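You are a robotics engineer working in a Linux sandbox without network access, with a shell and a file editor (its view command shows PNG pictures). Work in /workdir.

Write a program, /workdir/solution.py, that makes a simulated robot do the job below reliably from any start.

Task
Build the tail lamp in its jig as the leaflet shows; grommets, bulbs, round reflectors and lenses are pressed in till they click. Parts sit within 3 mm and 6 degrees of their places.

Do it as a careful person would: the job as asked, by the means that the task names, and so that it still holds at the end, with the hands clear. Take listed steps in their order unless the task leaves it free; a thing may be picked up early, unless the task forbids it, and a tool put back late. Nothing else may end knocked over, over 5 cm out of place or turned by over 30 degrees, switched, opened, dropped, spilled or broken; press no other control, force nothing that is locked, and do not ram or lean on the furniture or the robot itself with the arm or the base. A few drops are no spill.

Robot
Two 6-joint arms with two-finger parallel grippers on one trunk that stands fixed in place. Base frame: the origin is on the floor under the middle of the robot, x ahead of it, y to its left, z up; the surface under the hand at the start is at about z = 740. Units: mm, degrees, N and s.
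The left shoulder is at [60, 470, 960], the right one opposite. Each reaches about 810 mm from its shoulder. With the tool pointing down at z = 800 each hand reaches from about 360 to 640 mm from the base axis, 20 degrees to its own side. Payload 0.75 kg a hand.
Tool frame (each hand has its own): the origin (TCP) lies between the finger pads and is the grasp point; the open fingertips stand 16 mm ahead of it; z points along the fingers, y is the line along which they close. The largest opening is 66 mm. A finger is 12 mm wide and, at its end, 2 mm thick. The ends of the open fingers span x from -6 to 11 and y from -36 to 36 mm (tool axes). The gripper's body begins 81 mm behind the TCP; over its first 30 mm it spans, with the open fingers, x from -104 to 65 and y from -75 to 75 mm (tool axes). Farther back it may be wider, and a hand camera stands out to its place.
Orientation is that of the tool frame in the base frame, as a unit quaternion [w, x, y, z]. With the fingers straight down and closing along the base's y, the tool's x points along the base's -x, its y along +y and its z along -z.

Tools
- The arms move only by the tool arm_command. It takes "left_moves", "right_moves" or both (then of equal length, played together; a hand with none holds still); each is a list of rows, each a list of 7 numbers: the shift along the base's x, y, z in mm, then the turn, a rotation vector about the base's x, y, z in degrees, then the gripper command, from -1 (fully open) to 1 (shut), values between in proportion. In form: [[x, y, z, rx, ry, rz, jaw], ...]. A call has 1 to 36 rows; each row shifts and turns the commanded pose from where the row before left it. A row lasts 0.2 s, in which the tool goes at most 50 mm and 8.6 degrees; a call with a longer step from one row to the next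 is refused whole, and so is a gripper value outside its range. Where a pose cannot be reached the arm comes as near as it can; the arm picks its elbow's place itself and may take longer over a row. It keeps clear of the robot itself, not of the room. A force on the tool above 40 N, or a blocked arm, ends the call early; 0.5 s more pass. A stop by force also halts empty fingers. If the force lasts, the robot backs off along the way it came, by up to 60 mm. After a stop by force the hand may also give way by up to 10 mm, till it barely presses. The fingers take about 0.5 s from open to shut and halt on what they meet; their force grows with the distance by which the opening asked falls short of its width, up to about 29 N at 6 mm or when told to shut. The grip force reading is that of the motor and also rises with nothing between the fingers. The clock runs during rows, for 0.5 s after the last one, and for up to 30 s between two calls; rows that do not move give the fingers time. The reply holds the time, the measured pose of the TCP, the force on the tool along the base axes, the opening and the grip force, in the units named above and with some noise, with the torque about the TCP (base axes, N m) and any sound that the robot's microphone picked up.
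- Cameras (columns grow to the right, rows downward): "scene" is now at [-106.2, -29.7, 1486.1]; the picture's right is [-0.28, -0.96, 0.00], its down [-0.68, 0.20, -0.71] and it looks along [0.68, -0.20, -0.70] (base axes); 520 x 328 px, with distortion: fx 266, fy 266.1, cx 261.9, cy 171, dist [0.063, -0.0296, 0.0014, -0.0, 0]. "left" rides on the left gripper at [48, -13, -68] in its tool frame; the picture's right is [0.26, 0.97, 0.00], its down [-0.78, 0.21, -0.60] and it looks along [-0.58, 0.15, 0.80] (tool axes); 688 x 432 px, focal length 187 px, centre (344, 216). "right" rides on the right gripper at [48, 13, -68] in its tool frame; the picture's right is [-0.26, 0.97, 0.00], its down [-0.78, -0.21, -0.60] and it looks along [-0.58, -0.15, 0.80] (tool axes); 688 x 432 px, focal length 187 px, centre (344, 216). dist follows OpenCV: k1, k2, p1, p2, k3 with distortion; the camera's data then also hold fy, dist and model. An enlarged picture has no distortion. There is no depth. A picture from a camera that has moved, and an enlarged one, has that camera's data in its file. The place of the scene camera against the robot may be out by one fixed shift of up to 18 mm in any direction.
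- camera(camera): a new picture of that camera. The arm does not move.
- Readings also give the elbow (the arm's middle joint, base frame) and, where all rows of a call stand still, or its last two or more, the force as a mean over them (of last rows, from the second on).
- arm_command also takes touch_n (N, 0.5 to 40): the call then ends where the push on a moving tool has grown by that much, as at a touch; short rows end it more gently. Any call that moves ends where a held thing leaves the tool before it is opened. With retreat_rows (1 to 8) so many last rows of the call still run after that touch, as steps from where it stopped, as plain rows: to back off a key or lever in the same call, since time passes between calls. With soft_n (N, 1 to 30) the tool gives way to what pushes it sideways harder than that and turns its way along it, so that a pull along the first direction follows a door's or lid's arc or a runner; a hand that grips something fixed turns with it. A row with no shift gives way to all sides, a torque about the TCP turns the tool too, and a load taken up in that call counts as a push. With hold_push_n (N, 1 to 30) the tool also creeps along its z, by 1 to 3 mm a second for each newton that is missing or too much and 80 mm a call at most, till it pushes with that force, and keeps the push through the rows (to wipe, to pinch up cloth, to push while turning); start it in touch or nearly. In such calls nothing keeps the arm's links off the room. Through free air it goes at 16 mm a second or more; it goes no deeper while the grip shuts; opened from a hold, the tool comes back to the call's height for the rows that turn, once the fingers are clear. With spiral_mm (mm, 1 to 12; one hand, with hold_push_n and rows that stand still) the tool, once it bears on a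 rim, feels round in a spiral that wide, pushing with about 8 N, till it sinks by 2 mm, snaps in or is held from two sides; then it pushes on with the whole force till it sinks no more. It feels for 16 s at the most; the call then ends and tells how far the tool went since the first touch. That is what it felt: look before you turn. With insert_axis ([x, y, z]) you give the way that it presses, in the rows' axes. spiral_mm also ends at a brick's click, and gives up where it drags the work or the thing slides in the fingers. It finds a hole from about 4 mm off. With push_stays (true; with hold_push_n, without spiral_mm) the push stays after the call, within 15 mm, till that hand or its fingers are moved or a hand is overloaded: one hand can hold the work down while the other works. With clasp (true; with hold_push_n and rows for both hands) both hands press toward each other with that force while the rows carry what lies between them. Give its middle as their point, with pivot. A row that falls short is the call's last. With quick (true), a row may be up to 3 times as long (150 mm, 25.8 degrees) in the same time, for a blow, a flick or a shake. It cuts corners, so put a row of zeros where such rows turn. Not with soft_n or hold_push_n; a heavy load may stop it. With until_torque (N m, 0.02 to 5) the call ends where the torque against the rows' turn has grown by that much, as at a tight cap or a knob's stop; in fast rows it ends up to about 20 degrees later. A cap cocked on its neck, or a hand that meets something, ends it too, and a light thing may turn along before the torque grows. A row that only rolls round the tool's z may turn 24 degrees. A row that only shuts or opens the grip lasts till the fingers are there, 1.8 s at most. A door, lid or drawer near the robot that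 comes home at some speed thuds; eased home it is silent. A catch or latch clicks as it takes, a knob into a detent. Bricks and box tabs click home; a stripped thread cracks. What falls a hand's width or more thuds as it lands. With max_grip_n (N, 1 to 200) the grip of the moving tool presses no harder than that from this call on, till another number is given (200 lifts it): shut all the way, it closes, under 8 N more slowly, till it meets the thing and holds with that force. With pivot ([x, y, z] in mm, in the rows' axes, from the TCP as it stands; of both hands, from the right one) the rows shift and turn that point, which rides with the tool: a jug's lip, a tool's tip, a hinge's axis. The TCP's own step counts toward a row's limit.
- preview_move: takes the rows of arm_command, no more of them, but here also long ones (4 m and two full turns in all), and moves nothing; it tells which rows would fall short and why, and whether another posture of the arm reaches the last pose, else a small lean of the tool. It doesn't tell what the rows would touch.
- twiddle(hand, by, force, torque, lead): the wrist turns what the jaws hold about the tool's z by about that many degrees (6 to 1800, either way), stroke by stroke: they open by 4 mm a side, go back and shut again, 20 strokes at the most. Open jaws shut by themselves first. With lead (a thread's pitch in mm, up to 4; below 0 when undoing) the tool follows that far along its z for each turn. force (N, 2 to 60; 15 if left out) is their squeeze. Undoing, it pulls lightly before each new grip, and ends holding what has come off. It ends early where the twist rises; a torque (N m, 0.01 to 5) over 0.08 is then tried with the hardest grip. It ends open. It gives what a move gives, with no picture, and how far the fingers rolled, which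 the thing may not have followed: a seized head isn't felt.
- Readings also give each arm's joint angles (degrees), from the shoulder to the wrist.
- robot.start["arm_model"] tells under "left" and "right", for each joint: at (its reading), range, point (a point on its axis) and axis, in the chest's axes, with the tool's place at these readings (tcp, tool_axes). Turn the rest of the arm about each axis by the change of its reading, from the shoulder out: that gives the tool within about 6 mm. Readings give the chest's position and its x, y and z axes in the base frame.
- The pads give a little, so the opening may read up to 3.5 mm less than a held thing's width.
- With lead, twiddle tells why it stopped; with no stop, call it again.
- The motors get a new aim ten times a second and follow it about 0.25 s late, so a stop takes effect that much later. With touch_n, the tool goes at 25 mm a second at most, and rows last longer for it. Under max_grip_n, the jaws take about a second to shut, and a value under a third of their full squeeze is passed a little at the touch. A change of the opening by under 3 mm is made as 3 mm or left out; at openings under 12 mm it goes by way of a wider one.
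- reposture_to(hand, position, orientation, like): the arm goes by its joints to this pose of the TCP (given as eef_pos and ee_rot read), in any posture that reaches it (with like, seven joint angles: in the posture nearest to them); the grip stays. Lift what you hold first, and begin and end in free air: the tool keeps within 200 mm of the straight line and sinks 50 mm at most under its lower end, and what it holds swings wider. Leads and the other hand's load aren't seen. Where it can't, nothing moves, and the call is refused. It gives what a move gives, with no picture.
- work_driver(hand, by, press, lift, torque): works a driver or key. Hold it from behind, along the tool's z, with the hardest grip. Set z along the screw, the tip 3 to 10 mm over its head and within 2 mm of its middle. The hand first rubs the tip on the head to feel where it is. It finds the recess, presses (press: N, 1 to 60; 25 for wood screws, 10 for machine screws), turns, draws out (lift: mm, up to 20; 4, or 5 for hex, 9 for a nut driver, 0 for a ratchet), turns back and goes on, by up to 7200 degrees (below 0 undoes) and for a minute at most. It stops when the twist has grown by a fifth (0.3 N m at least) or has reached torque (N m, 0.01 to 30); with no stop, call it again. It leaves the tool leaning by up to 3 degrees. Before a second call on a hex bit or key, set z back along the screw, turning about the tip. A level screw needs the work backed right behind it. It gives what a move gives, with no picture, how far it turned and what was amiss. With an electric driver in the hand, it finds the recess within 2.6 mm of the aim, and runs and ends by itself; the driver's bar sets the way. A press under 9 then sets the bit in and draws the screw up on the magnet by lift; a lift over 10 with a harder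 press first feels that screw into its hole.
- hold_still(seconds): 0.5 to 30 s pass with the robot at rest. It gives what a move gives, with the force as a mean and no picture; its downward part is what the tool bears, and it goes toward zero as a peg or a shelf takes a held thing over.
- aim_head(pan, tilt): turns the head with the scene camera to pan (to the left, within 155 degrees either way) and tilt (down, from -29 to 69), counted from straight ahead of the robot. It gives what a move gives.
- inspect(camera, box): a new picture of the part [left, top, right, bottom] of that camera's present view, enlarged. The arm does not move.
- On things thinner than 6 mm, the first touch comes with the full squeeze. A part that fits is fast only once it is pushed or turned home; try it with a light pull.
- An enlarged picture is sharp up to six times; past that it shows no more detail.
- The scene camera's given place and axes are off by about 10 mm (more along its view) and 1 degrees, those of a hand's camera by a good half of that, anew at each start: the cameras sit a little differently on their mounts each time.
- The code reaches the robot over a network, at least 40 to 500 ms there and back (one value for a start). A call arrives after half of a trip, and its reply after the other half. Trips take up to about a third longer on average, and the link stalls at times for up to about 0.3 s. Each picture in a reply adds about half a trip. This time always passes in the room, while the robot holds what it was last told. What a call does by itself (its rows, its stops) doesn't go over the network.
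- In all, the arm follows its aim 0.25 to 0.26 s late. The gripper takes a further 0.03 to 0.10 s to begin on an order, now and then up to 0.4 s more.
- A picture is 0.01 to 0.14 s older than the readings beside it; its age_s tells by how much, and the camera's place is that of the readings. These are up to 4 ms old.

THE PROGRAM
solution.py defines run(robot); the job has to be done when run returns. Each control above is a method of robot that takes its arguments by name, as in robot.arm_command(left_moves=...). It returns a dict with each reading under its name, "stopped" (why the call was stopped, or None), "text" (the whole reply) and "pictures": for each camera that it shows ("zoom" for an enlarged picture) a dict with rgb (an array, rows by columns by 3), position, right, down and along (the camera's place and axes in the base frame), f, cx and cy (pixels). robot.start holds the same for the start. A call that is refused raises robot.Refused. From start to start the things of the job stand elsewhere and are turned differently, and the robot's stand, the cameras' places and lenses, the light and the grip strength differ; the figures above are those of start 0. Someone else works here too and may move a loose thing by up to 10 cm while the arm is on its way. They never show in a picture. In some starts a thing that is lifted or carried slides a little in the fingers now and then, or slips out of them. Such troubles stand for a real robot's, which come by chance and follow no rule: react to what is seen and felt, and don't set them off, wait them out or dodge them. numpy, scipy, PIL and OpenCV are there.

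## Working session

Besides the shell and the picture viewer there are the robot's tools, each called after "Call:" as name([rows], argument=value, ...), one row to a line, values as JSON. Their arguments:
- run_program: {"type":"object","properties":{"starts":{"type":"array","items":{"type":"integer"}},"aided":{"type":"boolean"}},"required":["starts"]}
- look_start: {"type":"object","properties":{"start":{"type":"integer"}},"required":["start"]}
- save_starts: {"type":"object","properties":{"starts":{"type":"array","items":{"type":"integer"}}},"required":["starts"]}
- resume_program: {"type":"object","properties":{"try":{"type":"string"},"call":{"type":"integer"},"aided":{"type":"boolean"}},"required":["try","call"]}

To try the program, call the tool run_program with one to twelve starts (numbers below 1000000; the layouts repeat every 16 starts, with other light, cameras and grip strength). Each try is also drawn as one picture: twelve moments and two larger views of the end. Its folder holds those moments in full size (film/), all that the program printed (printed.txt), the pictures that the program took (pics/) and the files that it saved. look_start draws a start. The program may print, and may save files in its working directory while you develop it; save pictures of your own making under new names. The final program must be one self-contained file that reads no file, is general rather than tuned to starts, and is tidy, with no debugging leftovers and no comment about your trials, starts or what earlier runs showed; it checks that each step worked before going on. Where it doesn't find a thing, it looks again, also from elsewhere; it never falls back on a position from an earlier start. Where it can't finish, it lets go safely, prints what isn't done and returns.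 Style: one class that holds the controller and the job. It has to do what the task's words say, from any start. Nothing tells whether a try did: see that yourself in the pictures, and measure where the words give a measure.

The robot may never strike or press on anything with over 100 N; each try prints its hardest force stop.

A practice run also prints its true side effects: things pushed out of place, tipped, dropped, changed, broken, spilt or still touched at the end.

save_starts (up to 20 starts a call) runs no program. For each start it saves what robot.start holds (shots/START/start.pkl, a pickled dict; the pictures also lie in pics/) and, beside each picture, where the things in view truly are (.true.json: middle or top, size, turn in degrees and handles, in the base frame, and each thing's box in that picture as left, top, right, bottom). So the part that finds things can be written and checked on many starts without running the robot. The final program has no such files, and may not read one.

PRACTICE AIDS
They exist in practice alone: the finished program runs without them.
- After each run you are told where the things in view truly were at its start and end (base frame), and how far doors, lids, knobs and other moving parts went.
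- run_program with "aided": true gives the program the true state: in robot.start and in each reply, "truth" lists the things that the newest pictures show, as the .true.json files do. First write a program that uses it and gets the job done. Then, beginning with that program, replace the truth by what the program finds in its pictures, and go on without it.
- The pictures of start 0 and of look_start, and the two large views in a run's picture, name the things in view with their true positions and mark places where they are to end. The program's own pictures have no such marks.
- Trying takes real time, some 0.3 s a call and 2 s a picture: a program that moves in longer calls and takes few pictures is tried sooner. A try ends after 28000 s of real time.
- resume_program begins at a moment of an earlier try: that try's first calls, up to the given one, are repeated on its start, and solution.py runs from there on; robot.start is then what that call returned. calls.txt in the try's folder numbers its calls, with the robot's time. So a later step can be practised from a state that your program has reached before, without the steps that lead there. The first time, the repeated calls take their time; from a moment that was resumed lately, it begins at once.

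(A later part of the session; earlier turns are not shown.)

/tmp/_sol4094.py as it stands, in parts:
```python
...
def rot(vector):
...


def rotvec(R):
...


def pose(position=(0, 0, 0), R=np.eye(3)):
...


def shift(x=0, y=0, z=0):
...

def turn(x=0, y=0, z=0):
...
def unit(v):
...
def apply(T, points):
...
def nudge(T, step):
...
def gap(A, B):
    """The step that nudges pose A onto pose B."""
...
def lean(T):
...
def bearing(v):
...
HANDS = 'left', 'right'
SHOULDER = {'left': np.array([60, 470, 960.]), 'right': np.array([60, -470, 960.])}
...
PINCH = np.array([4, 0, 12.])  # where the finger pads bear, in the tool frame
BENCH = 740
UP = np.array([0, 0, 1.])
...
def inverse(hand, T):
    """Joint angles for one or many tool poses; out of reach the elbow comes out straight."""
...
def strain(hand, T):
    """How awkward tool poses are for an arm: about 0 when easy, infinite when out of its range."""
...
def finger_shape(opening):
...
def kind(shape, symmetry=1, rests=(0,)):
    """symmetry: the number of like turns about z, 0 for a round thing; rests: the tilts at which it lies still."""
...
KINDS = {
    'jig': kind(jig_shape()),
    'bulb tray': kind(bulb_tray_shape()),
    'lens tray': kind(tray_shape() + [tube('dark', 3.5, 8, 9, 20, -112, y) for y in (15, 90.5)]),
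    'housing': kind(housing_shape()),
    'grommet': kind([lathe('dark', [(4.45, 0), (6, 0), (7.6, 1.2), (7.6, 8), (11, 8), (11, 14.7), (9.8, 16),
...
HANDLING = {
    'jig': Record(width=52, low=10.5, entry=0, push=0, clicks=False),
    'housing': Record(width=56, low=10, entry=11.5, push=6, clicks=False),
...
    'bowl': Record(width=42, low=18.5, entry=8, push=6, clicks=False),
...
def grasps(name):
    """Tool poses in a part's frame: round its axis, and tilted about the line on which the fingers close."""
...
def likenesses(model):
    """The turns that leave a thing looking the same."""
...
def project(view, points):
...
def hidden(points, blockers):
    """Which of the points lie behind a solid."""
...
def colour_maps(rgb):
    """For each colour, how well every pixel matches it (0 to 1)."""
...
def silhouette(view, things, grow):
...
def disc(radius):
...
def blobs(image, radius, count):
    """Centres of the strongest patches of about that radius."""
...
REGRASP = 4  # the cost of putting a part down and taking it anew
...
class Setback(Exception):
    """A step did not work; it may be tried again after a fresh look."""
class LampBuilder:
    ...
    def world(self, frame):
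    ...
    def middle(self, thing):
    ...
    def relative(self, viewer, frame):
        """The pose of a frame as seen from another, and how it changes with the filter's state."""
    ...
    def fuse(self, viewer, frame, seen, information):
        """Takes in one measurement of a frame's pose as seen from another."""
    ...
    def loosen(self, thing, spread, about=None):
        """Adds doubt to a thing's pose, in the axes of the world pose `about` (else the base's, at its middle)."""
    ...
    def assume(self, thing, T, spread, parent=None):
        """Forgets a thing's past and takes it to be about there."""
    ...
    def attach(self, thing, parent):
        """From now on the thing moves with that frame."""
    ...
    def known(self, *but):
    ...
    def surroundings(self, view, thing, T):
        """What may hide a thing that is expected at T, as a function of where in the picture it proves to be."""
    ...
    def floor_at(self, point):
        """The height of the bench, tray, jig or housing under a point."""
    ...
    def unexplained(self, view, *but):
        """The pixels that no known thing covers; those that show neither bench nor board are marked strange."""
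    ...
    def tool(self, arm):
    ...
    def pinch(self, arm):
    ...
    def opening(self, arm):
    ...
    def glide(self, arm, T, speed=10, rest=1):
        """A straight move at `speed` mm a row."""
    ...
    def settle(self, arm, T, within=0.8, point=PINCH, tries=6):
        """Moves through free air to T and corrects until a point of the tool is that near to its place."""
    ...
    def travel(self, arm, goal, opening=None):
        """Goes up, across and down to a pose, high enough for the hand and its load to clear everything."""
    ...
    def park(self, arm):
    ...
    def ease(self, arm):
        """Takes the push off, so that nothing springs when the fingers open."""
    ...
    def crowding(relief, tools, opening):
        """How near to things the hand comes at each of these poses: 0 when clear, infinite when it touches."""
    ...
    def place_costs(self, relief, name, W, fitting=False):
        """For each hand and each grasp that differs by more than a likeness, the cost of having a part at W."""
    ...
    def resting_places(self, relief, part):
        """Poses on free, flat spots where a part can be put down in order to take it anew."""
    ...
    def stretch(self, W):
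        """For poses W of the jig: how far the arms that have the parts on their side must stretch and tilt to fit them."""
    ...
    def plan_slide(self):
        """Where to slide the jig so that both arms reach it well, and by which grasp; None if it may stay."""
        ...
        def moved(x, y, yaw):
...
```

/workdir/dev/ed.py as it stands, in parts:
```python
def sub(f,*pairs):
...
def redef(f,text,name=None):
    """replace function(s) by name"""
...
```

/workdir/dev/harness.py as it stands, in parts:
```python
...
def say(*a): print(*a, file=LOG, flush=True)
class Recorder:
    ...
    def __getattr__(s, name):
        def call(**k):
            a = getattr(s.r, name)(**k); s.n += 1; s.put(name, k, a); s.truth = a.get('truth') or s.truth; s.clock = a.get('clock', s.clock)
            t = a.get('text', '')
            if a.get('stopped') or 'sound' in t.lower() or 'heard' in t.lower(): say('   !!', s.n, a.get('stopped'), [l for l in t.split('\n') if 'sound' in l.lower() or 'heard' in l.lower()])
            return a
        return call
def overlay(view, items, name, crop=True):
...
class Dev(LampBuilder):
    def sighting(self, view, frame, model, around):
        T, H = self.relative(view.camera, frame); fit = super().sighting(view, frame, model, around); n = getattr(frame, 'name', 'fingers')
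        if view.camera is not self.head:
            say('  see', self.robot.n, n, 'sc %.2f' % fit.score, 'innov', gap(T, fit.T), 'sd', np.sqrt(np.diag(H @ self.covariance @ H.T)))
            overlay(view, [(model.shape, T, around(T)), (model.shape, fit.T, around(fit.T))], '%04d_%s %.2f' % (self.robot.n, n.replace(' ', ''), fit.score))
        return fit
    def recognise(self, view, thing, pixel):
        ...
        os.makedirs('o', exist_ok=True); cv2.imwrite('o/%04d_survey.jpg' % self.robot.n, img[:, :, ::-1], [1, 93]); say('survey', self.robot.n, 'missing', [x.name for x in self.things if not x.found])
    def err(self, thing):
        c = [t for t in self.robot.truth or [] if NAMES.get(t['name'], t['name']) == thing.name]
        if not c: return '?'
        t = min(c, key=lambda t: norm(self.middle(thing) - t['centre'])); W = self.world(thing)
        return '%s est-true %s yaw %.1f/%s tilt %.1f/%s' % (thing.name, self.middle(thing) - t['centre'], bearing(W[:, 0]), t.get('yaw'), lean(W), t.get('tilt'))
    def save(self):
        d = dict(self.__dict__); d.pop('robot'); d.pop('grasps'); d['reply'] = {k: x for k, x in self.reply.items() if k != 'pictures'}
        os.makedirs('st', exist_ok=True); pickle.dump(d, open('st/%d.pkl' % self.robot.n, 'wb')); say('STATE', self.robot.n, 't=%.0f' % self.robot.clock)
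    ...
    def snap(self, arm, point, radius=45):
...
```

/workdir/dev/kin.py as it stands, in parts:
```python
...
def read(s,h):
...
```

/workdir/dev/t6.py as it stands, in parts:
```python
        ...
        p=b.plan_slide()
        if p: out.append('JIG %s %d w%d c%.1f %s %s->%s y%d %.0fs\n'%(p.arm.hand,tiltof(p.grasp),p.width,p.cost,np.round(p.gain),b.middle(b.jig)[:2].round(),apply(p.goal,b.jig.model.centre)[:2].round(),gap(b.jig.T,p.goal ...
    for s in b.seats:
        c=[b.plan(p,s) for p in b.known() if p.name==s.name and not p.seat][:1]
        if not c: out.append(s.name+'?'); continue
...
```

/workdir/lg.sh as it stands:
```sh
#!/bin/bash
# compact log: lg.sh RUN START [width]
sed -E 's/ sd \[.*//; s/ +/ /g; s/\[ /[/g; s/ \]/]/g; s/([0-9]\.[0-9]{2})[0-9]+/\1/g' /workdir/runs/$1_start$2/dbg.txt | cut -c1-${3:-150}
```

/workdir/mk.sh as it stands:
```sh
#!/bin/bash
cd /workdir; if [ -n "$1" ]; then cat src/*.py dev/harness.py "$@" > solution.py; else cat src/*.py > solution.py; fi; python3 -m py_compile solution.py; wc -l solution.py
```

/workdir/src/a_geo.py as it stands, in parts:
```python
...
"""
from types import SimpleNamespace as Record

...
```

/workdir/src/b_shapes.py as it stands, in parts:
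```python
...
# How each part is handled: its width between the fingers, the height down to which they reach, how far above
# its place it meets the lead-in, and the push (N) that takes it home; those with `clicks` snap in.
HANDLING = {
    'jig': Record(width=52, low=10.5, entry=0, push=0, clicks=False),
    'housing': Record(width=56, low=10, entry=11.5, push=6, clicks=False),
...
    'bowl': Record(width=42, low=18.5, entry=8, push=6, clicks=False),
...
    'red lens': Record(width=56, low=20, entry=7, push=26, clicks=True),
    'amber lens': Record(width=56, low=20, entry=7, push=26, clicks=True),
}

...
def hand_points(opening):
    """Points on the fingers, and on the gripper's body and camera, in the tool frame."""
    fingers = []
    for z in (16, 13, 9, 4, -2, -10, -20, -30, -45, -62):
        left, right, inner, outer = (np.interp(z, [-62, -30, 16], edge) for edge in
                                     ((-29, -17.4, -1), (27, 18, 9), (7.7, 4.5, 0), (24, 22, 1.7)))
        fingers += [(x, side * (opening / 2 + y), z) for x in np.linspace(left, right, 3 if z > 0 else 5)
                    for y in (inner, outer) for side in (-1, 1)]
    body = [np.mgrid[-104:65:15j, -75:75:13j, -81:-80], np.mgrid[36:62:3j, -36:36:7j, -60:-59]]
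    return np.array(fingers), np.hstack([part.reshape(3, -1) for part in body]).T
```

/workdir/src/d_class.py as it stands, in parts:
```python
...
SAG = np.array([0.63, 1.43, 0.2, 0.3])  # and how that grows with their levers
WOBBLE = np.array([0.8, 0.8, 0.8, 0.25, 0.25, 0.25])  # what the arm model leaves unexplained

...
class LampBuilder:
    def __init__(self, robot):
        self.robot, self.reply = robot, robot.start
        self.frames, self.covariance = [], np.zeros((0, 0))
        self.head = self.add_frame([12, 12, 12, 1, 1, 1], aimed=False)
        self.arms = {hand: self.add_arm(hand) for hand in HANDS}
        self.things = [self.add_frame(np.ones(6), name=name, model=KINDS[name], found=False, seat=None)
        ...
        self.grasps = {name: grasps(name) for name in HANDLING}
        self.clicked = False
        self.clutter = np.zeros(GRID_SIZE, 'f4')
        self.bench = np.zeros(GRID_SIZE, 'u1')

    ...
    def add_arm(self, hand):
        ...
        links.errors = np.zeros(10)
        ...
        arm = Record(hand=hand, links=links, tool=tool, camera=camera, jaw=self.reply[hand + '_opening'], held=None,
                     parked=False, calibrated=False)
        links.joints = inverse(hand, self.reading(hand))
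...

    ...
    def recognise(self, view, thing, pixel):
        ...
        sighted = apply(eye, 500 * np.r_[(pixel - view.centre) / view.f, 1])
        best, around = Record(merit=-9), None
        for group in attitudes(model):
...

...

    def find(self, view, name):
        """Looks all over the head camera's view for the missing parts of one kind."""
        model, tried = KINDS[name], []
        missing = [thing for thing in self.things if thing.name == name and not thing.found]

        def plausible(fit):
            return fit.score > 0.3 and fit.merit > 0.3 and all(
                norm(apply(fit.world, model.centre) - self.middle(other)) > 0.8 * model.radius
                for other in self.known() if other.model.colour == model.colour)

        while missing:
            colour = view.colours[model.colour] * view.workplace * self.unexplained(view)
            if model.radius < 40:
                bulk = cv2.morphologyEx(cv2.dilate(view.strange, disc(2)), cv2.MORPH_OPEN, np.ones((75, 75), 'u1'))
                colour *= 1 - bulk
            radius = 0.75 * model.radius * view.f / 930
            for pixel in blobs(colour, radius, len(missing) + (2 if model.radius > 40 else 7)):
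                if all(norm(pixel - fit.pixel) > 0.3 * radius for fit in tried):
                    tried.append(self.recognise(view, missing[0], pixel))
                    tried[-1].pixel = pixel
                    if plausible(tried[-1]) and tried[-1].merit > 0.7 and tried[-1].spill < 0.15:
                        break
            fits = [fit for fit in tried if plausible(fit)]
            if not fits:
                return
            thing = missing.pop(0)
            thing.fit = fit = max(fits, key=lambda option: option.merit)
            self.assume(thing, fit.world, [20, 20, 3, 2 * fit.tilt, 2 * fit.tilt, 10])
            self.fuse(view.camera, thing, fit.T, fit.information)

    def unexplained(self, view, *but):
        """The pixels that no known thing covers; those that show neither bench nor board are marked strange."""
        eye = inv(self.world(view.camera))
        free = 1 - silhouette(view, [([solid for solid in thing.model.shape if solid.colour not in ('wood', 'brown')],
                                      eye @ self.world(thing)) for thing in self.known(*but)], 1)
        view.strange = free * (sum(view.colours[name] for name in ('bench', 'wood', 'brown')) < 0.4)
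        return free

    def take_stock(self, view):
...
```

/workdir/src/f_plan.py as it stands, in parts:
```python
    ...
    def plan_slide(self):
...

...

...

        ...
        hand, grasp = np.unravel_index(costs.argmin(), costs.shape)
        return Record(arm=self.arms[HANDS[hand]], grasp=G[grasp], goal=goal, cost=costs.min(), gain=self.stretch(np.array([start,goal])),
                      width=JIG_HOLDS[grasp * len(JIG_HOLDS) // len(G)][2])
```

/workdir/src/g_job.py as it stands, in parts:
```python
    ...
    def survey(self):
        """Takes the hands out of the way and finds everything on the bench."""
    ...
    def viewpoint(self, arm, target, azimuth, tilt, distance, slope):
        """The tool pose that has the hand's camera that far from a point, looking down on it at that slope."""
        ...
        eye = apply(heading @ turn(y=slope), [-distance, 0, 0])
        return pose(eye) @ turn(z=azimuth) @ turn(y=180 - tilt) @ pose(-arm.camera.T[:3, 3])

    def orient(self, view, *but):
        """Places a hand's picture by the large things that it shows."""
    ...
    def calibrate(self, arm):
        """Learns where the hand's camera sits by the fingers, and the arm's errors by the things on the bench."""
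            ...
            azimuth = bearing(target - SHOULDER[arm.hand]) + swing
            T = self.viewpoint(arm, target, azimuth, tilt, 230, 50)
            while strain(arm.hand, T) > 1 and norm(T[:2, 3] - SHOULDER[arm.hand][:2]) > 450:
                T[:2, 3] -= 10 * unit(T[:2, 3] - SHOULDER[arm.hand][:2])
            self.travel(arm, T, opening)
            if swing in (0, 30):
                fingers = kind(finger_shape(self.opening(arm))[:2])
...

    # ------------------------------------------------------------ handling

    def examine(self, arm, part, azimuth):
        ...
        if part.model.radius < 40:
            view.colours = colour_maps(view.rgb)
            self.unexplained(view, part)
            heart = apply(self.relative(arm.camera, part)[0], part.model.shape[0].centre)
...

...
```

View /workdir/v/a.png

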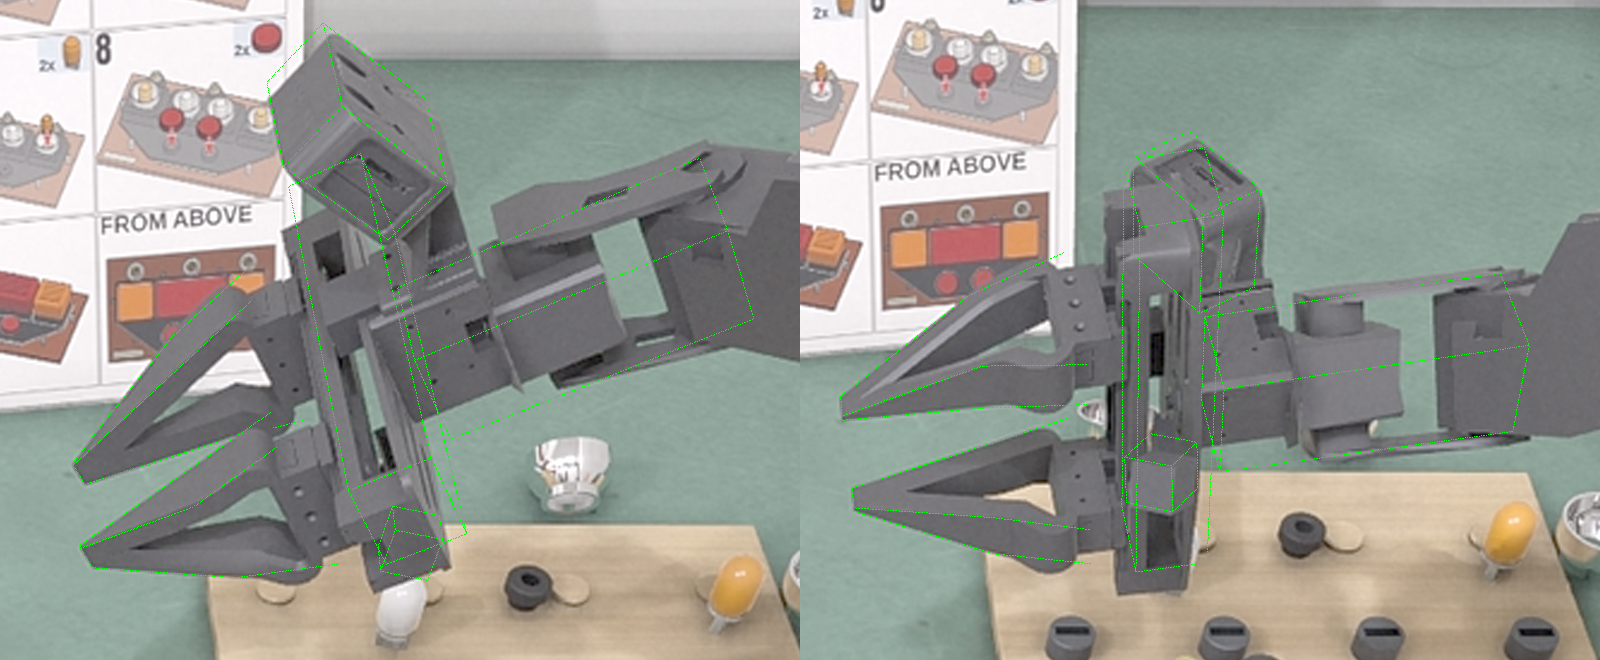

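```bash
cd /workdir && cat > /tmp/e.py <<'E'
exec(open('dev/ed.py').read())
sub('b_shapes',"""    body = [np.mgrid[-104:65:15j, -75:75:13j, -81:-80], np.mgrid[36:62:3j, -36:36:7j, -60:-59]]
""","""    body = [np.mgrid[-26:28:5j, -75:75:13j, -81:-80], np.mgrid[-105:-40:6j, -22:22:5j, -96:-95],
            np.mgrid[42:58:2j, -25:25:5j, -65:-64], np.mgrid[67:68, -25:25:5j, -78:-77]]
""","gripper's body and camera,","gripper's body and cameras,",
"""    'jig': Record(width=52, low=10.5, entry=0, push=0, clicks=False),
    'housing': Record(width=56, low=10, entry=11.5, push=6, clicks=False),
    'grommet': Record(width=22, low=11, entry=7, push=26, clicks=True),
    'collar': Record(width=13, low=17.5, entry=14, push=10, clicks=False),
    'bowl': Record(width=42, low=18.5, entry=8, push=6, clicks=False),
    'white bulb': Record(width=20, low=26, entry=11, push=22, clicks=True),
    'amber bulb': Record(width=20, low=26, entry=11, push=22, clicks=True),
    'reflector': Record(width=38, low=10, entry=8, push=24, clicks=True),
    'red lens': Record(width=56, low=20, entry=7, push=26, clicks=True),
    'amber lens': Record(width=56, low=20, entry=7, push=26, clicks=True),
""","""    'jig': Record(width=52, low=10.5, entry=0, push=0, clicks=False, tips=0),
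    'housing': Record(width=56, low=10, entry=11.5, push=10, clicks=False, tips=0),
    'grommet': Record(width=22, low=11, entry=7, push=10, clicks=True, tips=13),
    'collar': Record(width=13, low=17.5, entry=14, push=14, clicks=False, tips=7),
    'bowl': Record(width=42, low=18.5, entry=8, push=10, clicks=False, tips=0),
    'white bulb': Record(width=20, low=26, entry=11, push=26, clicks=True, tips=4),
    'amber bulb': Record(width=20, low=26, entry=11, push=26, clicks=True, tips=4),
    'reflector': Record(width=38, low=10, entry=8, push=26, clicks=True, tips=13),
    'red lens': Record(width=56, low=20, entry=7, push=26, clicks=True, tips=24),
    'amber lens': Record(width=56, low=20, entry=7, push=26, clicks=True, tips=24),
""",
"""# its place it meets the lead-in, and the push (N) that takes it home; those with `clicks` snap in.
""","""# its place it meets the lead-in, the hardest push (N) while it is gripped, whether it snaps in, and the
# opening at which the fingertips can press on its top.
""")
redef('d_class','''
    def observe(self, view, thing, least=0.35, jump=None, about=None):
        """Looks for a thing where it is expected, and takes the sighting in if the outline matches.

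        With `jump` it is also sought that much farther off, in case it has slid or been moved.
        """
        around = self.surroundings(view, thing, self.relative(view.camera, thing)[0])
        fit, before = self.sighting(view, thing, thing.model, around), self.covariance.copy()
        if jump:
            self.loosen(thing, jump, about)
            wide = self.sighting(view, thing, thing.model, around)
            if wide.score > max(fit.score, least) + 0.06:
                fit = wide
            else:
                self.covariance = before
        if fit.score >= least:
            self.fuse(view.camera, thing, fit.T, fit.information)
        return fit.score >= least
''')
redef('d_class','''
    def find(self, view, name):
        """Looks all over a view for the missing parts of one kind."""
        model, tried = KINDS[name], []
        missing = [thing for thing in self.things if thing.name == name and not thing.found]
        radius = 0.75 * model.radius * view.scale

        def plausible(fit):
            taken = [self.middle(other) for other in self.known() if other.model.colour == model.colour]
            taken += [spot for kind_name, spot in self.mirages if kind_name == name and view.camera is self.head]
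            return fit.score > 0.3 and fit.merit > 0.3 and all(
                norm(apply(fit.world, model.centre) - spot) > 0.8 * model.radius for spot in taken)

        while missing:
            colour = view.colours[model.colour] * view.workplace * self.unexplained(view)
            if model.radius < 40:
                bulk = np.ones((int(52 * view.scale),) * 2, 'u1')
                colour *= 1 - cv2.morphologyEx(cv2.dilate(view.strange, disc(2)), cv2.MORPH_OPEN, bulk)
            for pixel in blobs(colour, radius, len(missing) + (2 if model.radius > 40 else 7)):
                if all(norm(pixel - fit.pixel) > 0.3 * radius for fit in tried):
                    tried.append(self.recognise(view, missing[0], pixel))
                    tried[-1].pixel = pixel
                    if plausible(tried[-1]) and tried[-1].merit > 0.7 and tried[-1].spill < 0.15:
                        break
            fits = [fit for fit in tried if plausible(fit)]
            if not fits:
                return
            self.adopt(view, missing.pop(0), max(fits, key=lambda option: option.merit))

    def adopt(self, view, thing, fit):
        """Takes a thing to lie as it was recognised; its height is in doubt where the ground is uneven."""
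        centre, reach = apply(fit.world, thing.model.centre), min(thing.model.radius, 20)
        floors = [self.floor_at(centre + reach * rot([0, 0, angle])[0]) for angle in range(0, 360, 90)]
        rough = 0.6 + 0.5 * np.ptp(floors) + 10 * (max(floors) > BENCH + 15)
        thing.fit = fit
        self.assume(thing, fit.world, [20, 20, rough + 2 * (view.camera is self.head), 2 * fit.tilt, 2 * fit.tilt, 10])
        self.fuse(view.camera, thing, fit.T, fit.information)
''')
sub('d_class',"        self.clicked = False\n","        self.clicked = False\n        self.mirages = []  # where the head camera showed a part that a close look did not\n",
"        view.colours = colour_maps(view.rgb)\n        green","        view.colours, view.scale = colour_maps(view.rgb), view.f / 930\n        green",
"best, around = Record(merit=-9), None","best, around = Record(merit=-9, score=0), None",
"parked=False, calibrated=False","parked=False",
"WOBBLE = ","SEEK = [(0, 0), (0, 0)] + [r * rot([0, 0, 137.5 * k])[0, :2] for k, r in enumerate(np.linspace(1.2, 3, 10))]\nWOBBLE = ")
redef('f_plan','''
    def plan(self, part, seats):
        """The first leg of the cheapest way to a seat: the arm, the grasp, and where to put the part down, if at all."""
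        relief, name = self.relief(part), part.name
        take = self.place_costs(relief, name, self.world(part))
        fits = np.array([self.place_costs(relief, name, self.world(seat), True).min(1) for seat in seats])
        fits -= 1.1 * fits.min((1, 2), keepdims=True).clip(0, 20)  # the easy seats are kept for the awkward parts
        onward, places = [fits.min(0)], [None]
        if (take.min(1) + onward[0]).min() > take.min() + REGRASP:
            places += self.resting_places(relief, part)
        if len(places) > 1:
            stops = np.array([self.place_costs(relief, name, W).min(1) for W in places[1:]])
            rest = onward[0]
            for _ in range(3):
                through = stops + REGRASP + (stops + rest).min((1, 2), keepdims=True)
                rest = np.minimum(rest, through.min(0))
            onward += list(through)
        total = np.array(onward) + take.min(1)
        place, hand, grasp = np.unravel_index(total.argmin(), total.shape)
        return Record(cost=total.min(), part=part, seat=seats[fits[:, hand, grasp].argmin()], stop=places[place],
                      arm=self.arms[HANDS[hand]],
                      grasp=self.grasps[name][take[hand, :, grasp].argmin() * total.shape[2] + grasp])
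''')
redef('f_plan','''
    def release_pose(self, arm, places):
        """The one of these places at which the hand best puts its part, and the likeness of the part for it."""
        options, relief = likenesses(arm.held.model), self.relief(arm.held)
        tools = (shift(z=1.5) @ np.array(places)[:, None] @ options @ inv(arm.held.T)).reshape(-1, 4, 4)
        costs = self.pose_costs(relief, tools, HANDLING[arm.held.name].width + 6, 6)[HANDS.index(arm.hand)]
        if np.isinf(costs.min()):
            raise Setback(f'the {arm.held.name} lies awkwardly in the fingers')
        place, like = divmod(costs.argmin(), len(options))
        return places[place], options[like]
''')
redef('f_plan','''
    def pose_costs(self, relief, tools, opening, touch=np.inf):
        """For each hand, what it costs to come down on each of these tool poses."""
        slant, roll = 180 - lean(tools), np.degrees(np.arcsin(abs(tools[:, 2, 1]).clip(0, 1)))
        costs, fair = np.full((2, len(tools)), np.inf), np.flatnonzero((slant < 62) & (roll < 27))
        if len(fair):
            low, high = tools[fair], shift(z=30) @ tools[fair]
            costs[:, fair] = ([np.maximum(strain(hand, low), strain(hand, high)) for hand in HANDS]
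                              + (slant[fair] / 45) ** 4 + (roll[fair] / 20) ** 2)
        fair = np.flatnonzero(np.isfinite(costs).any(0))
        costs[:, fair] += self.crowding(relief, tools[fair], min(opening, 66)).clip(0, touch)
        return costs
''')
sub('f_plan',", cost=costs.min(), gain=self.stretch(np.array([start,goal])),",", cost=costs.min(),")
s=open('src/g_job.py').read()
head=s[:s.index("    # ------------------------------------------------------------ handling")]
open('src/g_job.py','w').write(head+'''    def loose(self, name):
        return [part for part in self.known() if part.name == name and not part.seat]

    def seek(self, name):
        """Looks for a missing part with the head camera, then from above with the hands' cameras."""
        self.survey()
        spots = [np.array([x, y, BENCH]) for x in (370, 520, 670) for y in range(-550, 551, 220)]
        home = self.middle(self.trays[name in ('housing', 'reflector', 'red lens', 'amber lens')])
        for spot in sorted(spots, key=lambda point: norm(point - home)):
            if self.loose(name):
                return
            arm = self.arms['left' if spot[1] > 0 else 'right']
            self.travel(arm, self.viewpoint(arm, spot, bearing(spot - SHOULDER[arm.hand]), 5, 300, 75), 66)
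            self.orient(self.look(arm))
            view = self.look(arm, spot, 115)
            view.colours, view.scale = colour_maps(view.rgb), view.f / apply(inv(self.world(arm.camera)), spot)[2]
            view.workplace = 1 - silhouette(view, [(finger_shape(66), inv(arm.camera.T))], 4)
            self.find(view, name)
        if not self.loose(name):
            self.mirages.clear()
            raise Setback(f'no {name} is to be seen')

    def examine(self, arm, part, azimuth):
        """Looks at a loose part from the side and finds out just how it lies."""
        centre, relief, options = self.middle(part), self.relief(), []
        for swing in (0, -30, 30, -60, 60, -100, 100):
            for tilt, slope in ((20, 42), (5, 50), (5, 65)):
                T = self.viewpoint(arm, centre, azimuth + swing, tilt, 165 + part.model.radius / 2, slope)
                eye = inv(T @ arm.camera.T)
                covered = hidden(apply(eye @ self.world(part), part.model.points[::7]),
                                 [(thing.model.shape, eye @ self.world(thing)) for thing in self.known(part)]).mean()
                options.append((min(strain(arm.hand, T), 50) + self.crowding(relief, T[None], 66)[0] + 4 * covered
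                                + (swing / 70) ** 2 + slope / 50, T))
        self.travel(arm, min(options, key=lambda option: option[0])[1], 66)
        view = self.look(arm, centre, part.model.radius + 25)
        self.orient(view, part)
        if part.model.radius < 40:
            view.colours = colour_maps(view.rgb)
            self.unexplained(view, part)
            heart = apply(self.relative(arm.camera, part)[0], part.model.shape[0].centre)
            fit = self.recognise(view, part, project(view, heart))
            if fit.score < 0.35 or fit.merit < 0.3:
                self.miss(part)
            self.adopt(view, part, fit)
        elif not self.observe(view, part, 0.4, [6, 6, 1, 1, 1, 6]):
            self.miss(part)

    def miss(self, thing):
        self.mirages.append((thing.name, self.middle(thing)))
        thing.found = False
        raise Setback(f'the {thing.name} is not where it was seen')

    # ------------------------------------------------------------ handling

    def holds(self, arm):
        return -5 < self.opening(arm) - HANDLING[arm.held.name].width < 3

    def reach_for(self, arm, thing, grasp, width):
        """Comes down on a thing till the open fingers stand round it."""

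        def above(height):
            T = self.world(thing) @ grasp
            return pose(height * unit(UP - T[2, 1] * T[:3, 1])) @ T

        top = apply(self.world(thing), thing.model.points)[:, 2].max() - apply(above(0), PINCH)[2]
        self.travel(arm, above(top + 28), 66)
        self.loosen(thing, [0.5, 0.5, 0, 0, 0, 0.5])
        if not self.observe(self.look(arm, self.middle(thing), thing.model.radius + 10), thing, 0.35, [6, 6, 0, 0, 0, 8]):
            self.miss(thing)
        arm.jaw = min(width + 9, 66)
        self.settle(arm, above(top + 9), 1.5, tries=3)
        self.settle(arm, above(0), 1.2, tries=3)

    def take(self, arm, part, grasp):
        """Grips a part, checks by their opening that the fingers have it, and lifts it."""
        self.reach_for(arm, part, grasp, HANDLING[part.name].width)
        self.grip(arm, 0, 8 if part.name == 'grommet' else 200)
        arm.held, arm.origin = part, self.world(part)
        self.attach(part, arm.tool)
        if not self.holds(arm):
            raise Setback(f'the fingers did not close on the {part.name}')
        self.loosen(part, [0.7, 1.5, 0.5, 3, 2, 3], self.tool(arm) @ pose(PINCH))
        self.lift(arm)

    def lift(self, arm, height=30):
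        self.glide(arm, shift(z=height) @ self.tool(arm), rest=0)

    def let_go(self, arm, parent=None, height=38):
        """Opens the fingers a little and draws them up and away."""
        part, arm.held = arm.held, None
        self.ease(arm)
        self.attach(part, parent)
        self.loosen(part, [1, 1, 2, 4, 4, 3])
        self.grip(arm, max(HANDLING[part.name].width, self.opening(arm)) + 6)
        self.lift(arm, height)

    def sight(self, arm, seat=None):
        """Measures the held part and its seat, or else the things round it, in one picture."""
        part, pads = arm.held, self.tool(arm) @ pose(PINCH)
        if not self.holds(arm):
            raise Setback(f'the {part.name} has slipped out')
        aim = (self.middle(part) + self.world(seat or part)[:3, 3]) / 2
        view = self.look(arm, aim, part.model.radius + 22)
        self.loosen(part, [0.3, 0.1, 0.3, 0.5, 2, 0.5], pads)
        if not self.observe(view, part, 0.3, [4, 0.5, 4, 3, 12, 3], pads):
            raise Setback(f'the {part.name} has turned in the fingers')
        if seat:
            self.loosen(seat.parent, [0.3, 0.3, 0, 0, 0, 0.15])
            if not self.observe(view, seat.parent, 0.3, [4, 4, 0.5, 0, 0, 2]) and seat.parent is self.housing:
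                raise Setback('the housing is not where it was seen')
        else:
            self.orient(view)

    def put_down(self, arm, places):
        """Sets the held part down gently at the best of these places."""
        part, (W, like) = arm.held, self.release_pose(arm, places)

        def over(height):
            return shift(z=height) @ W @ like @ inv(part.T)

        self.travel(arm, over(22))
        with suppress(Setback):
            self.sight(arm)
        self.settle(arm, over(3), 2, tries=2)
        self.push(arm, over(0), -2 * UP)
        self.let_go(arm)

    def slide_jig(self, plan):
        """Grips the jig, bears half of its weight and draws it over the bench, as hard as it takes."""
        arm, pull, done = plan.arm, 5, 0
        self.reach_for(arm, self.jig, plan.grasp, plan.width)
        self.grip(arm, 0)
        start = self.world(self.jig)
        grasp, way = inv(start) @ self.tool(arm), gap(start, plan.goal)
        length = norm(way * (1, 1, 0, 0, 0, 2))

        def place():
            heading = turn(z=bearing(self.tool(arm)[:, 1]) - bearing(grasp[:, 1]))
            return shift(*(self.pinch(arm) - apply(heading @ grasp, PINCH))[:2], BENCH) @ heading

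        for _ in range(40):
            if done > length - 4 or abs(self.opening(arm) - plan.width) > 5:
                break
            force = pull * start[:3, :3] @ way[:3] / length + 15 * UP
            if not self.push(arm, nudge(start, way * min(1, (done + 8) / length)) @ grasp, force):
                break
            before, done = done, gap(start, place()) @ (way * (1, 1, 0, 0, 0, 4)) / length
            pull = np.clip(pull + 2 - (done - before) / 4, 0, 24)
        self.assume(self.jig, place(), [6, 6, 0.2, 0.05, 0.05, 4])
        self.ease(arm)
        self.grip(arm, plan.width + 14)
        self.lift(arm, 80)
        if not self.observe(self.look(arm), self.jig) or done < length - 20:
            raise Setback('the jig did not slide to its place')

    # ------------------------------------------------------------ fitting

    def offset(self, part, seat):
        """The shift of a part from its seat, and the least turn that would bring it there."""
        S, W = self.world(seat), self.world(part)
        D = inv(S) @ W
        angle = norm(rotvec(likenesses(part.model) @ D), axis=1).min() if part.model.symmetry else lean(D)
        return W[:3, 3] - S[:3, 3], angle

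    def insert(self, arm, seat):
        """Feels the held part into its seat, trying round it where it meets the rim, and pushes it down."""
        part, how, (_, like) = arm.held, HANDLING[seat.name], self.release_pose(arm, [self.world(seat)])

        def over(height, aside=(0, 0)):
            return shift(*aside, height) @ self.world(seat) @ like @ inv(part.T)

        def height():
            return self.offset(part, seat)[0][2]

        self.travel(arm, over(how.entry + 22))
        self.sight(arm, seat)
        for attempt, aside in enumerate(SEEK):
            if attempt % 2 == 0:
                self.settle(arm, over(how.entry + 6), 2, part.T[:3, 3], 2)
                self.sight(arm, seat)
            self.settle(arm, over(how.entry + 3, aside), 1, part.T[:3, 3], 4)
            self.push(arm, over(how.entry - 1, aside), -3 * UP)
            for force in (5, 8):
                self.push(arm, over(height(), aside), -force * UP)
            if height() > how.entry - 2.2 and not self.clicked:
                continue
            aside = self.offset(part, seat)[0][:2] / 2
            for force in range(10, how.push + 1, 4):
                if self.clicked or not self.push(arm, over(height(), aside), -force * UP):
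                    break
            if self.clicked:
                return
            self.ease(arm)
            self.sight(arm, seat)
            if height() < how.entry - 2.2:
                return
        raise Setback(f'the {part.name} does not go in')

    def press(self, arm, part, seat):
        """Presses on a part's top with the fingertips, harder and harder till it clicks or is down."""
        how, heading = HANDLING[part.name], pose(R=self.tool(arm)[:3, :3])
        tip = np.array([4 - np.clip(30 * heading[2, 0], -5, 5), 0, 16])
        top = apply(self.world(part), part.model.height * UP)

        def over(z):
            return shift(*top[:2], z) @ heading @ pose(-tip)

        self.grip(arm, how.tips)
        self.settle(arm, over(top[2] + 5), 1.2, tip, 4)
        self.push(arm, over(top[2]), -4 * UP)
        for force in (10, 16, 22, 26, 30, 34) if how.clicks else (8, 12, 14):
            if self.clicked or not self.push(arm, over(apply(self.tool(arm), tip)[2]), -force * UP):
                break
        self.ease(arm)
        self.loosen(part, [0.7, 0.7, 3, 3, 3, 1])
        self.lift(arm, 25)

    def fit(self, arm, seat):
        """Puts the held part into its seat and makes sure that it is home."""
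        part, how, self.clicked = arm.held, HANDLING[seat.name], False
        self.insert(arm, seat)
        self.let_go(arm, seat.parent, 30)
        for presses in range(4):
            if how.clicks and self.clicked:
                break
            view = self.look(arm, self.middle(part), part.model.radius + 25)
            self.observe(view, seat.parent)
            seen = self.observe(view, part, 0.3, [3, 3, 4, 10, 10, 3])
            shifted, turned = self.offset(part, seat)
            if seen and norm(shifted) < 2.4 and turned < 6 and (not how.clicks or presses > 1 and shifted[2] < 1):
                break
            if not seen or presses == 3 or not how.tips or shifted[2] > how.entry or norm(shifted[:2]) > 4:
                self.attach(part, None)
                raise Setback(f'the {part.name} is not home')
            self.press(arm, part, seat)
        part.seat, seat.part = seat, part
        if how.clicks:
            self.assume(part, seat.T, np.full(6, 0.3), seat.parent)

    # ------------------------------------------------------------ the job

    def advance(self, seats):
        """Takes the handiest part for one of these seats and fits it, or puts it down for a better grasp."""
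        name = seats[0].name
        if not self.loose(name):
            self.seek(name)
        plan = min((self.plan(part, seats) for part in self.loose(name)), key=lambda option: option.cost)
        part, centre = plan.part, self.middle(plan.part)
        if np.isfinite(plan.cost):
            self.examine(plan.arm, part, bearing((self.world(part) @ plan.grasp)[:, 1]) - 90)
        else:
            hand = 'left' if centre[1] > 0 else 'right'
            self.examine(self.arms[hand], part, bearing(centre - SHOULDER[hand]))
        plan = self.plan(part, seats)
        if np.isinf(plan.cost):
            raise Setback(f'there is no way to bring the {name} to its seat')
        self.take(plan.arm, part, plan.grasp)
        if plan.stop is None:
            self.fit(plan.arm, plan.seat)
        else:
            self.put_down(plan.arm, [plan.stop])

    def clear_hands(self):
        """After a setback: sets down what a hand still holds and draws the hands up."""
        for arm in self.arms.values():
            part = arm.held
            if part and self.holds(arm):
                with suppress(Setback):
                    self.lift(arm)
                    self.put_down(arm, [arm.origin] + self.resting_places(self.relief(part), part))
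            with suppress(Setback):
                if arm.held:
                    self.let_go(arm)
                    part.found = False
                elif not arm.parked:
                    self.lift(arm)

    def persist(self, step, done, tries):
        """Repeats a step till it is done, with a fresh look after every setback; tells whether it got done."""
        look = False
        for _ in range(tries):
            if done():
                break
            try:
                if look:
                    self.survey()
                look = False
                step()
            except Setback as trouble:
                print(f'Trying again: {trouble}.')
                self.clear_hands()
                look = True
        return done()

    def prepare(self):
        """Finds the things, learns the arms' errors and brings the jig within easy reach."""
        if not self.jig.found:
            self.survey()
        if not self.jig.found:
            raise Setback('the jig is not to be seen')
        for arm in self.arms.values():
            if not arm.calibrated:
                self.calibrate(arm)
                arm.calibrated = True
        plan = self.plan_slide()
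        if plan and np.isfinite(plan.cost):
            self.slide_jig(plan)
        self.ready = True

    def build(self):
        """Goes through the leaflet's steps in their order."""

        def open_seats():
            return [seat for seat in self.seats if seat.name == name and not seat.part]

        if self.persist(self.prepare, lambda: self.ready, 4):
            for name in dict.fromkeys(seat.name for seat in self.seats):
                if not self.persist(lambda: self.advance(open_seats()), lambda: not open_seats(), 8 + 3 * len(open_seats())):
                    break
        for arm in self.arms.values():
            with suppress(Setback):
                if not arm.parked:
                    self.park(arm)
        undone = [seat.name for seat in self.seats if not seat.part]
        print('Not fitted: ' + ', '.join(undone) if undone else 'The tail lamp is built.')


def run(robot):
    LampBuilder(robot).build()
''')
sub('d_class',"parked=False)","origin=None, parked=False, calibrated=False)","        self.clicked = False\n","        self.ready = self.clicked = False\n")
sub('a_geo',"from types import","from contextlib import suppress\nfrom types import")
sub('g_job',"""        return pose(eye) @ turn(z=azimuth) @ turn(y=180 - tilt) @ pose(-arm.camera.T[:3, 3])
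""","""        T = pose(eye) @ turn(z=azimuth) @ turn(y=180 - tilt) @ pose(-arm.camera.T[:3, 3])
        while inverse(arm.hand, T)[2] < 38:
            T[:2, 3] -= 10 * unit(T[:2, 3] - SHOULDER[arm.hand][:2])
        return T
""","""            T = self.viewpoint(arm, target, azimuth, tilt, 230, 50)
            while strain(arm.hand, T) > 1 and norm(T[:2, 3] - SHOULDER[arm.hand][:2]) > 450:
                T[:2, 3] -= 10 * unit(T[:2, 3] - SHOULDER[arm.hand][:2])
            self.travel(arm, T, opening)
""","""            self.travel(arm, self.viewpoint(arm, target, azimuth, tilt, 230, 50), opening)
""")
sub('dev/harness.py',"    def err(self, thing):","""    def advance(self, seats):
        self.save(); super().advance(seats)
    def plan(self, part, seats):
        p = self.last = super().plan(part, seats); return p
    def examine(self, arm, part, azimuth):
        say('EXAM', part.name, self.middle(part).round(), 'lean %.0f cost %.1f' % (lean(self.world(part)), self.last.cost), arm.hand); super().examine(arm, part, azimuth); say('  ', self.err(part))
    def take(self, arm, part, grasp):
        p = self.last; T = self.world(part) @ grasp
        say('TAKE', part.name, arm.hand, 'cost %.1f gtilt %.0f slant %.0f' % (p.cost, np.degrees(np.arctan2(-grasp[2, 0], -grasp[2, 2])), 180 - lean(T)), 'seat', p.seat.T[:2, 3], 'stop', None if p.stop is None else (p.stop[:3, 3].round(), round(lean(p.stop))))
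        super().take(arm, part, grasp)
    def grip(self, arm, opening, force=200):
        super().grip(arm, opening, force)
        if opening == 0: say('  grip', self.robot.n, self.opening(arm), self.reply[arm.hand + '_gripper_force'])
    def fit(self, arm, seat):
        self.cur = arm.held, seat; t = self.robot.clock; self.tries = 0
        try: super().fit(arm, seat); say('DONE', seat.name, 'tries', self.tries, 'C' * self.clicked, 't=%.0f' % self.robot.clock)
        finally: self.cur = None
    def press(self, arm, part, seat):
        d, a = self.offset(part, seat); say('PRESS', self.robot.n, d, '%.1f' % a); self.cur = None; super().press(arm, part, seat)
    def push(self, arm, T, force, rows=3):
        cur = getattr(self, 'cur', None)
        if cur and force[2] == -3: self.tries += 1; say('  hover', self.robot.n, self.offset(*cur)[0])
        r = super().push(arm, T, force, rows); d, a = self.offset(*cur) if cur else (self.pinch(arm), 0)
        say('  F%.0f' % norm(force), self.robot.n, d, '%.1f' % a, np.round(self.reply[arm.hand + '_ft_force']), self.opening(arm), 'C' * self.clicked); return r
    def clear_hands(self):
        say('SETBACK', self.robot.n, sys.exc_info()[1]); super().clear_hands()
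    def err(self, thing):""",
"""            t = a.get('text', '')
            if a.get('stopped') or 'sound' in t.lower() or 'heard' in t.lower(): say('   !!', s.n, a.get('stopped'), [l for l in t.split('\\n') if 'sound' in l.lower() or 'heard' in l.lower()])
""","""            if a.get('stopped') or a.get('heard') not in (None, 'snap'): say('!!', s.n, a.get('stopped'), a.get('heard'))
""","d.pop('grasps');","d.pop('grasps'); d.pop('last', 0);",
"'%04d_%s %.2f' % (self.robot.n, n.replace(' ', ''), fit.score))","'%04d_%s%s %.2f' % (self.robot.n, n.replace(' ', ''), 'W' * os.path.exists('o/%04d_%s.jpg' % (self.robot.n, n.replace(' ', ''))), fit.score))")
E
python3 /tmp/e.py; cat > dev/full.py <<'E'
def main(r):
    b=Dev(r); b.build(); b.save(); b.snap(None,b.middle(b.housing)); import resource; u=resource.getrusage(0); say('END cpu %.0f rss %d'%(u.ru_utime,u.ru_maxrss/1e3))
E
./mk.sh dev/full.py; sed -i 's/b.plan(p,s) for/b.plan(p,[s]) for/; s/np.round(p.gain),/0,/' dev/t6.py; python3 dev/t6.py 0 1 2 3 4 5 6 7 > /tmp/a.txt 2>&1 & cd /workdir; sleep 3; python3 dev/t6.py 8 9 10 11 12 13 14 15 > /tmp/b.txt 2>&1; wait; cat /tmp/a.txt /tmp/b.txt | sed -E 's/ [a-z]{2}:[LR]-?[0-9]+\/-?[01]\.[0-9]//g; s/JIG.*//' | tr '\n' ' '
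```

```text
1717 solution.py
0   hg:L-180/inf cr:L-180/inf rr:L-180/inf rs:L37/2.7 2s 1   gt:L-180/inf cr:R45/4.3 bl:L-180/inf bl:L-180/inf ab:R-22/2.5 rr:L-180/inf as:L-180/inf 3s 2   rr:L-30/3.6 2s 3   gt:R0*/3.9 cr:R37/3.4 wb:R52*/6.1 ab:R90*/10.1 rr:L-180/inf as:L0*/4.0 6s 4   hg:L-180/inf cr:L-180/inf bl:L-180/inf bl:L-180/inf rr:L-180/inf rr:L-180/inf 4s 5   grommet? wb:L-180/inf 3s 6   gt:L-180/inf 3s 7   2s 8   white bulb? rr:L-30/2.1 3s 9   ab:R52/7.0 4s 10   gt:R-7*/4.0 wb:R-44*/5.9 ab:R-44*/5.9 5s 11   hg:L37/2.0 wb:R-37/5.8 rr:L-180/inf as:L-180/inf 3s 12   cr:L-180/inf bl:R74*/5.0 5s 13   grommet? ab:R-44*/6.1 rr:L-180/inf 3s 14   hg:L37/2.2 wb:R-52*/6.8 rr:L0*/4.0 rs:L-30/2.1 as:L-7*/4.6 5s 15   gt:R37/2.8 cr:L-180/inf wb:R105*/14.1 ab:R52/6.5 as:L-180/inf 6s 
```

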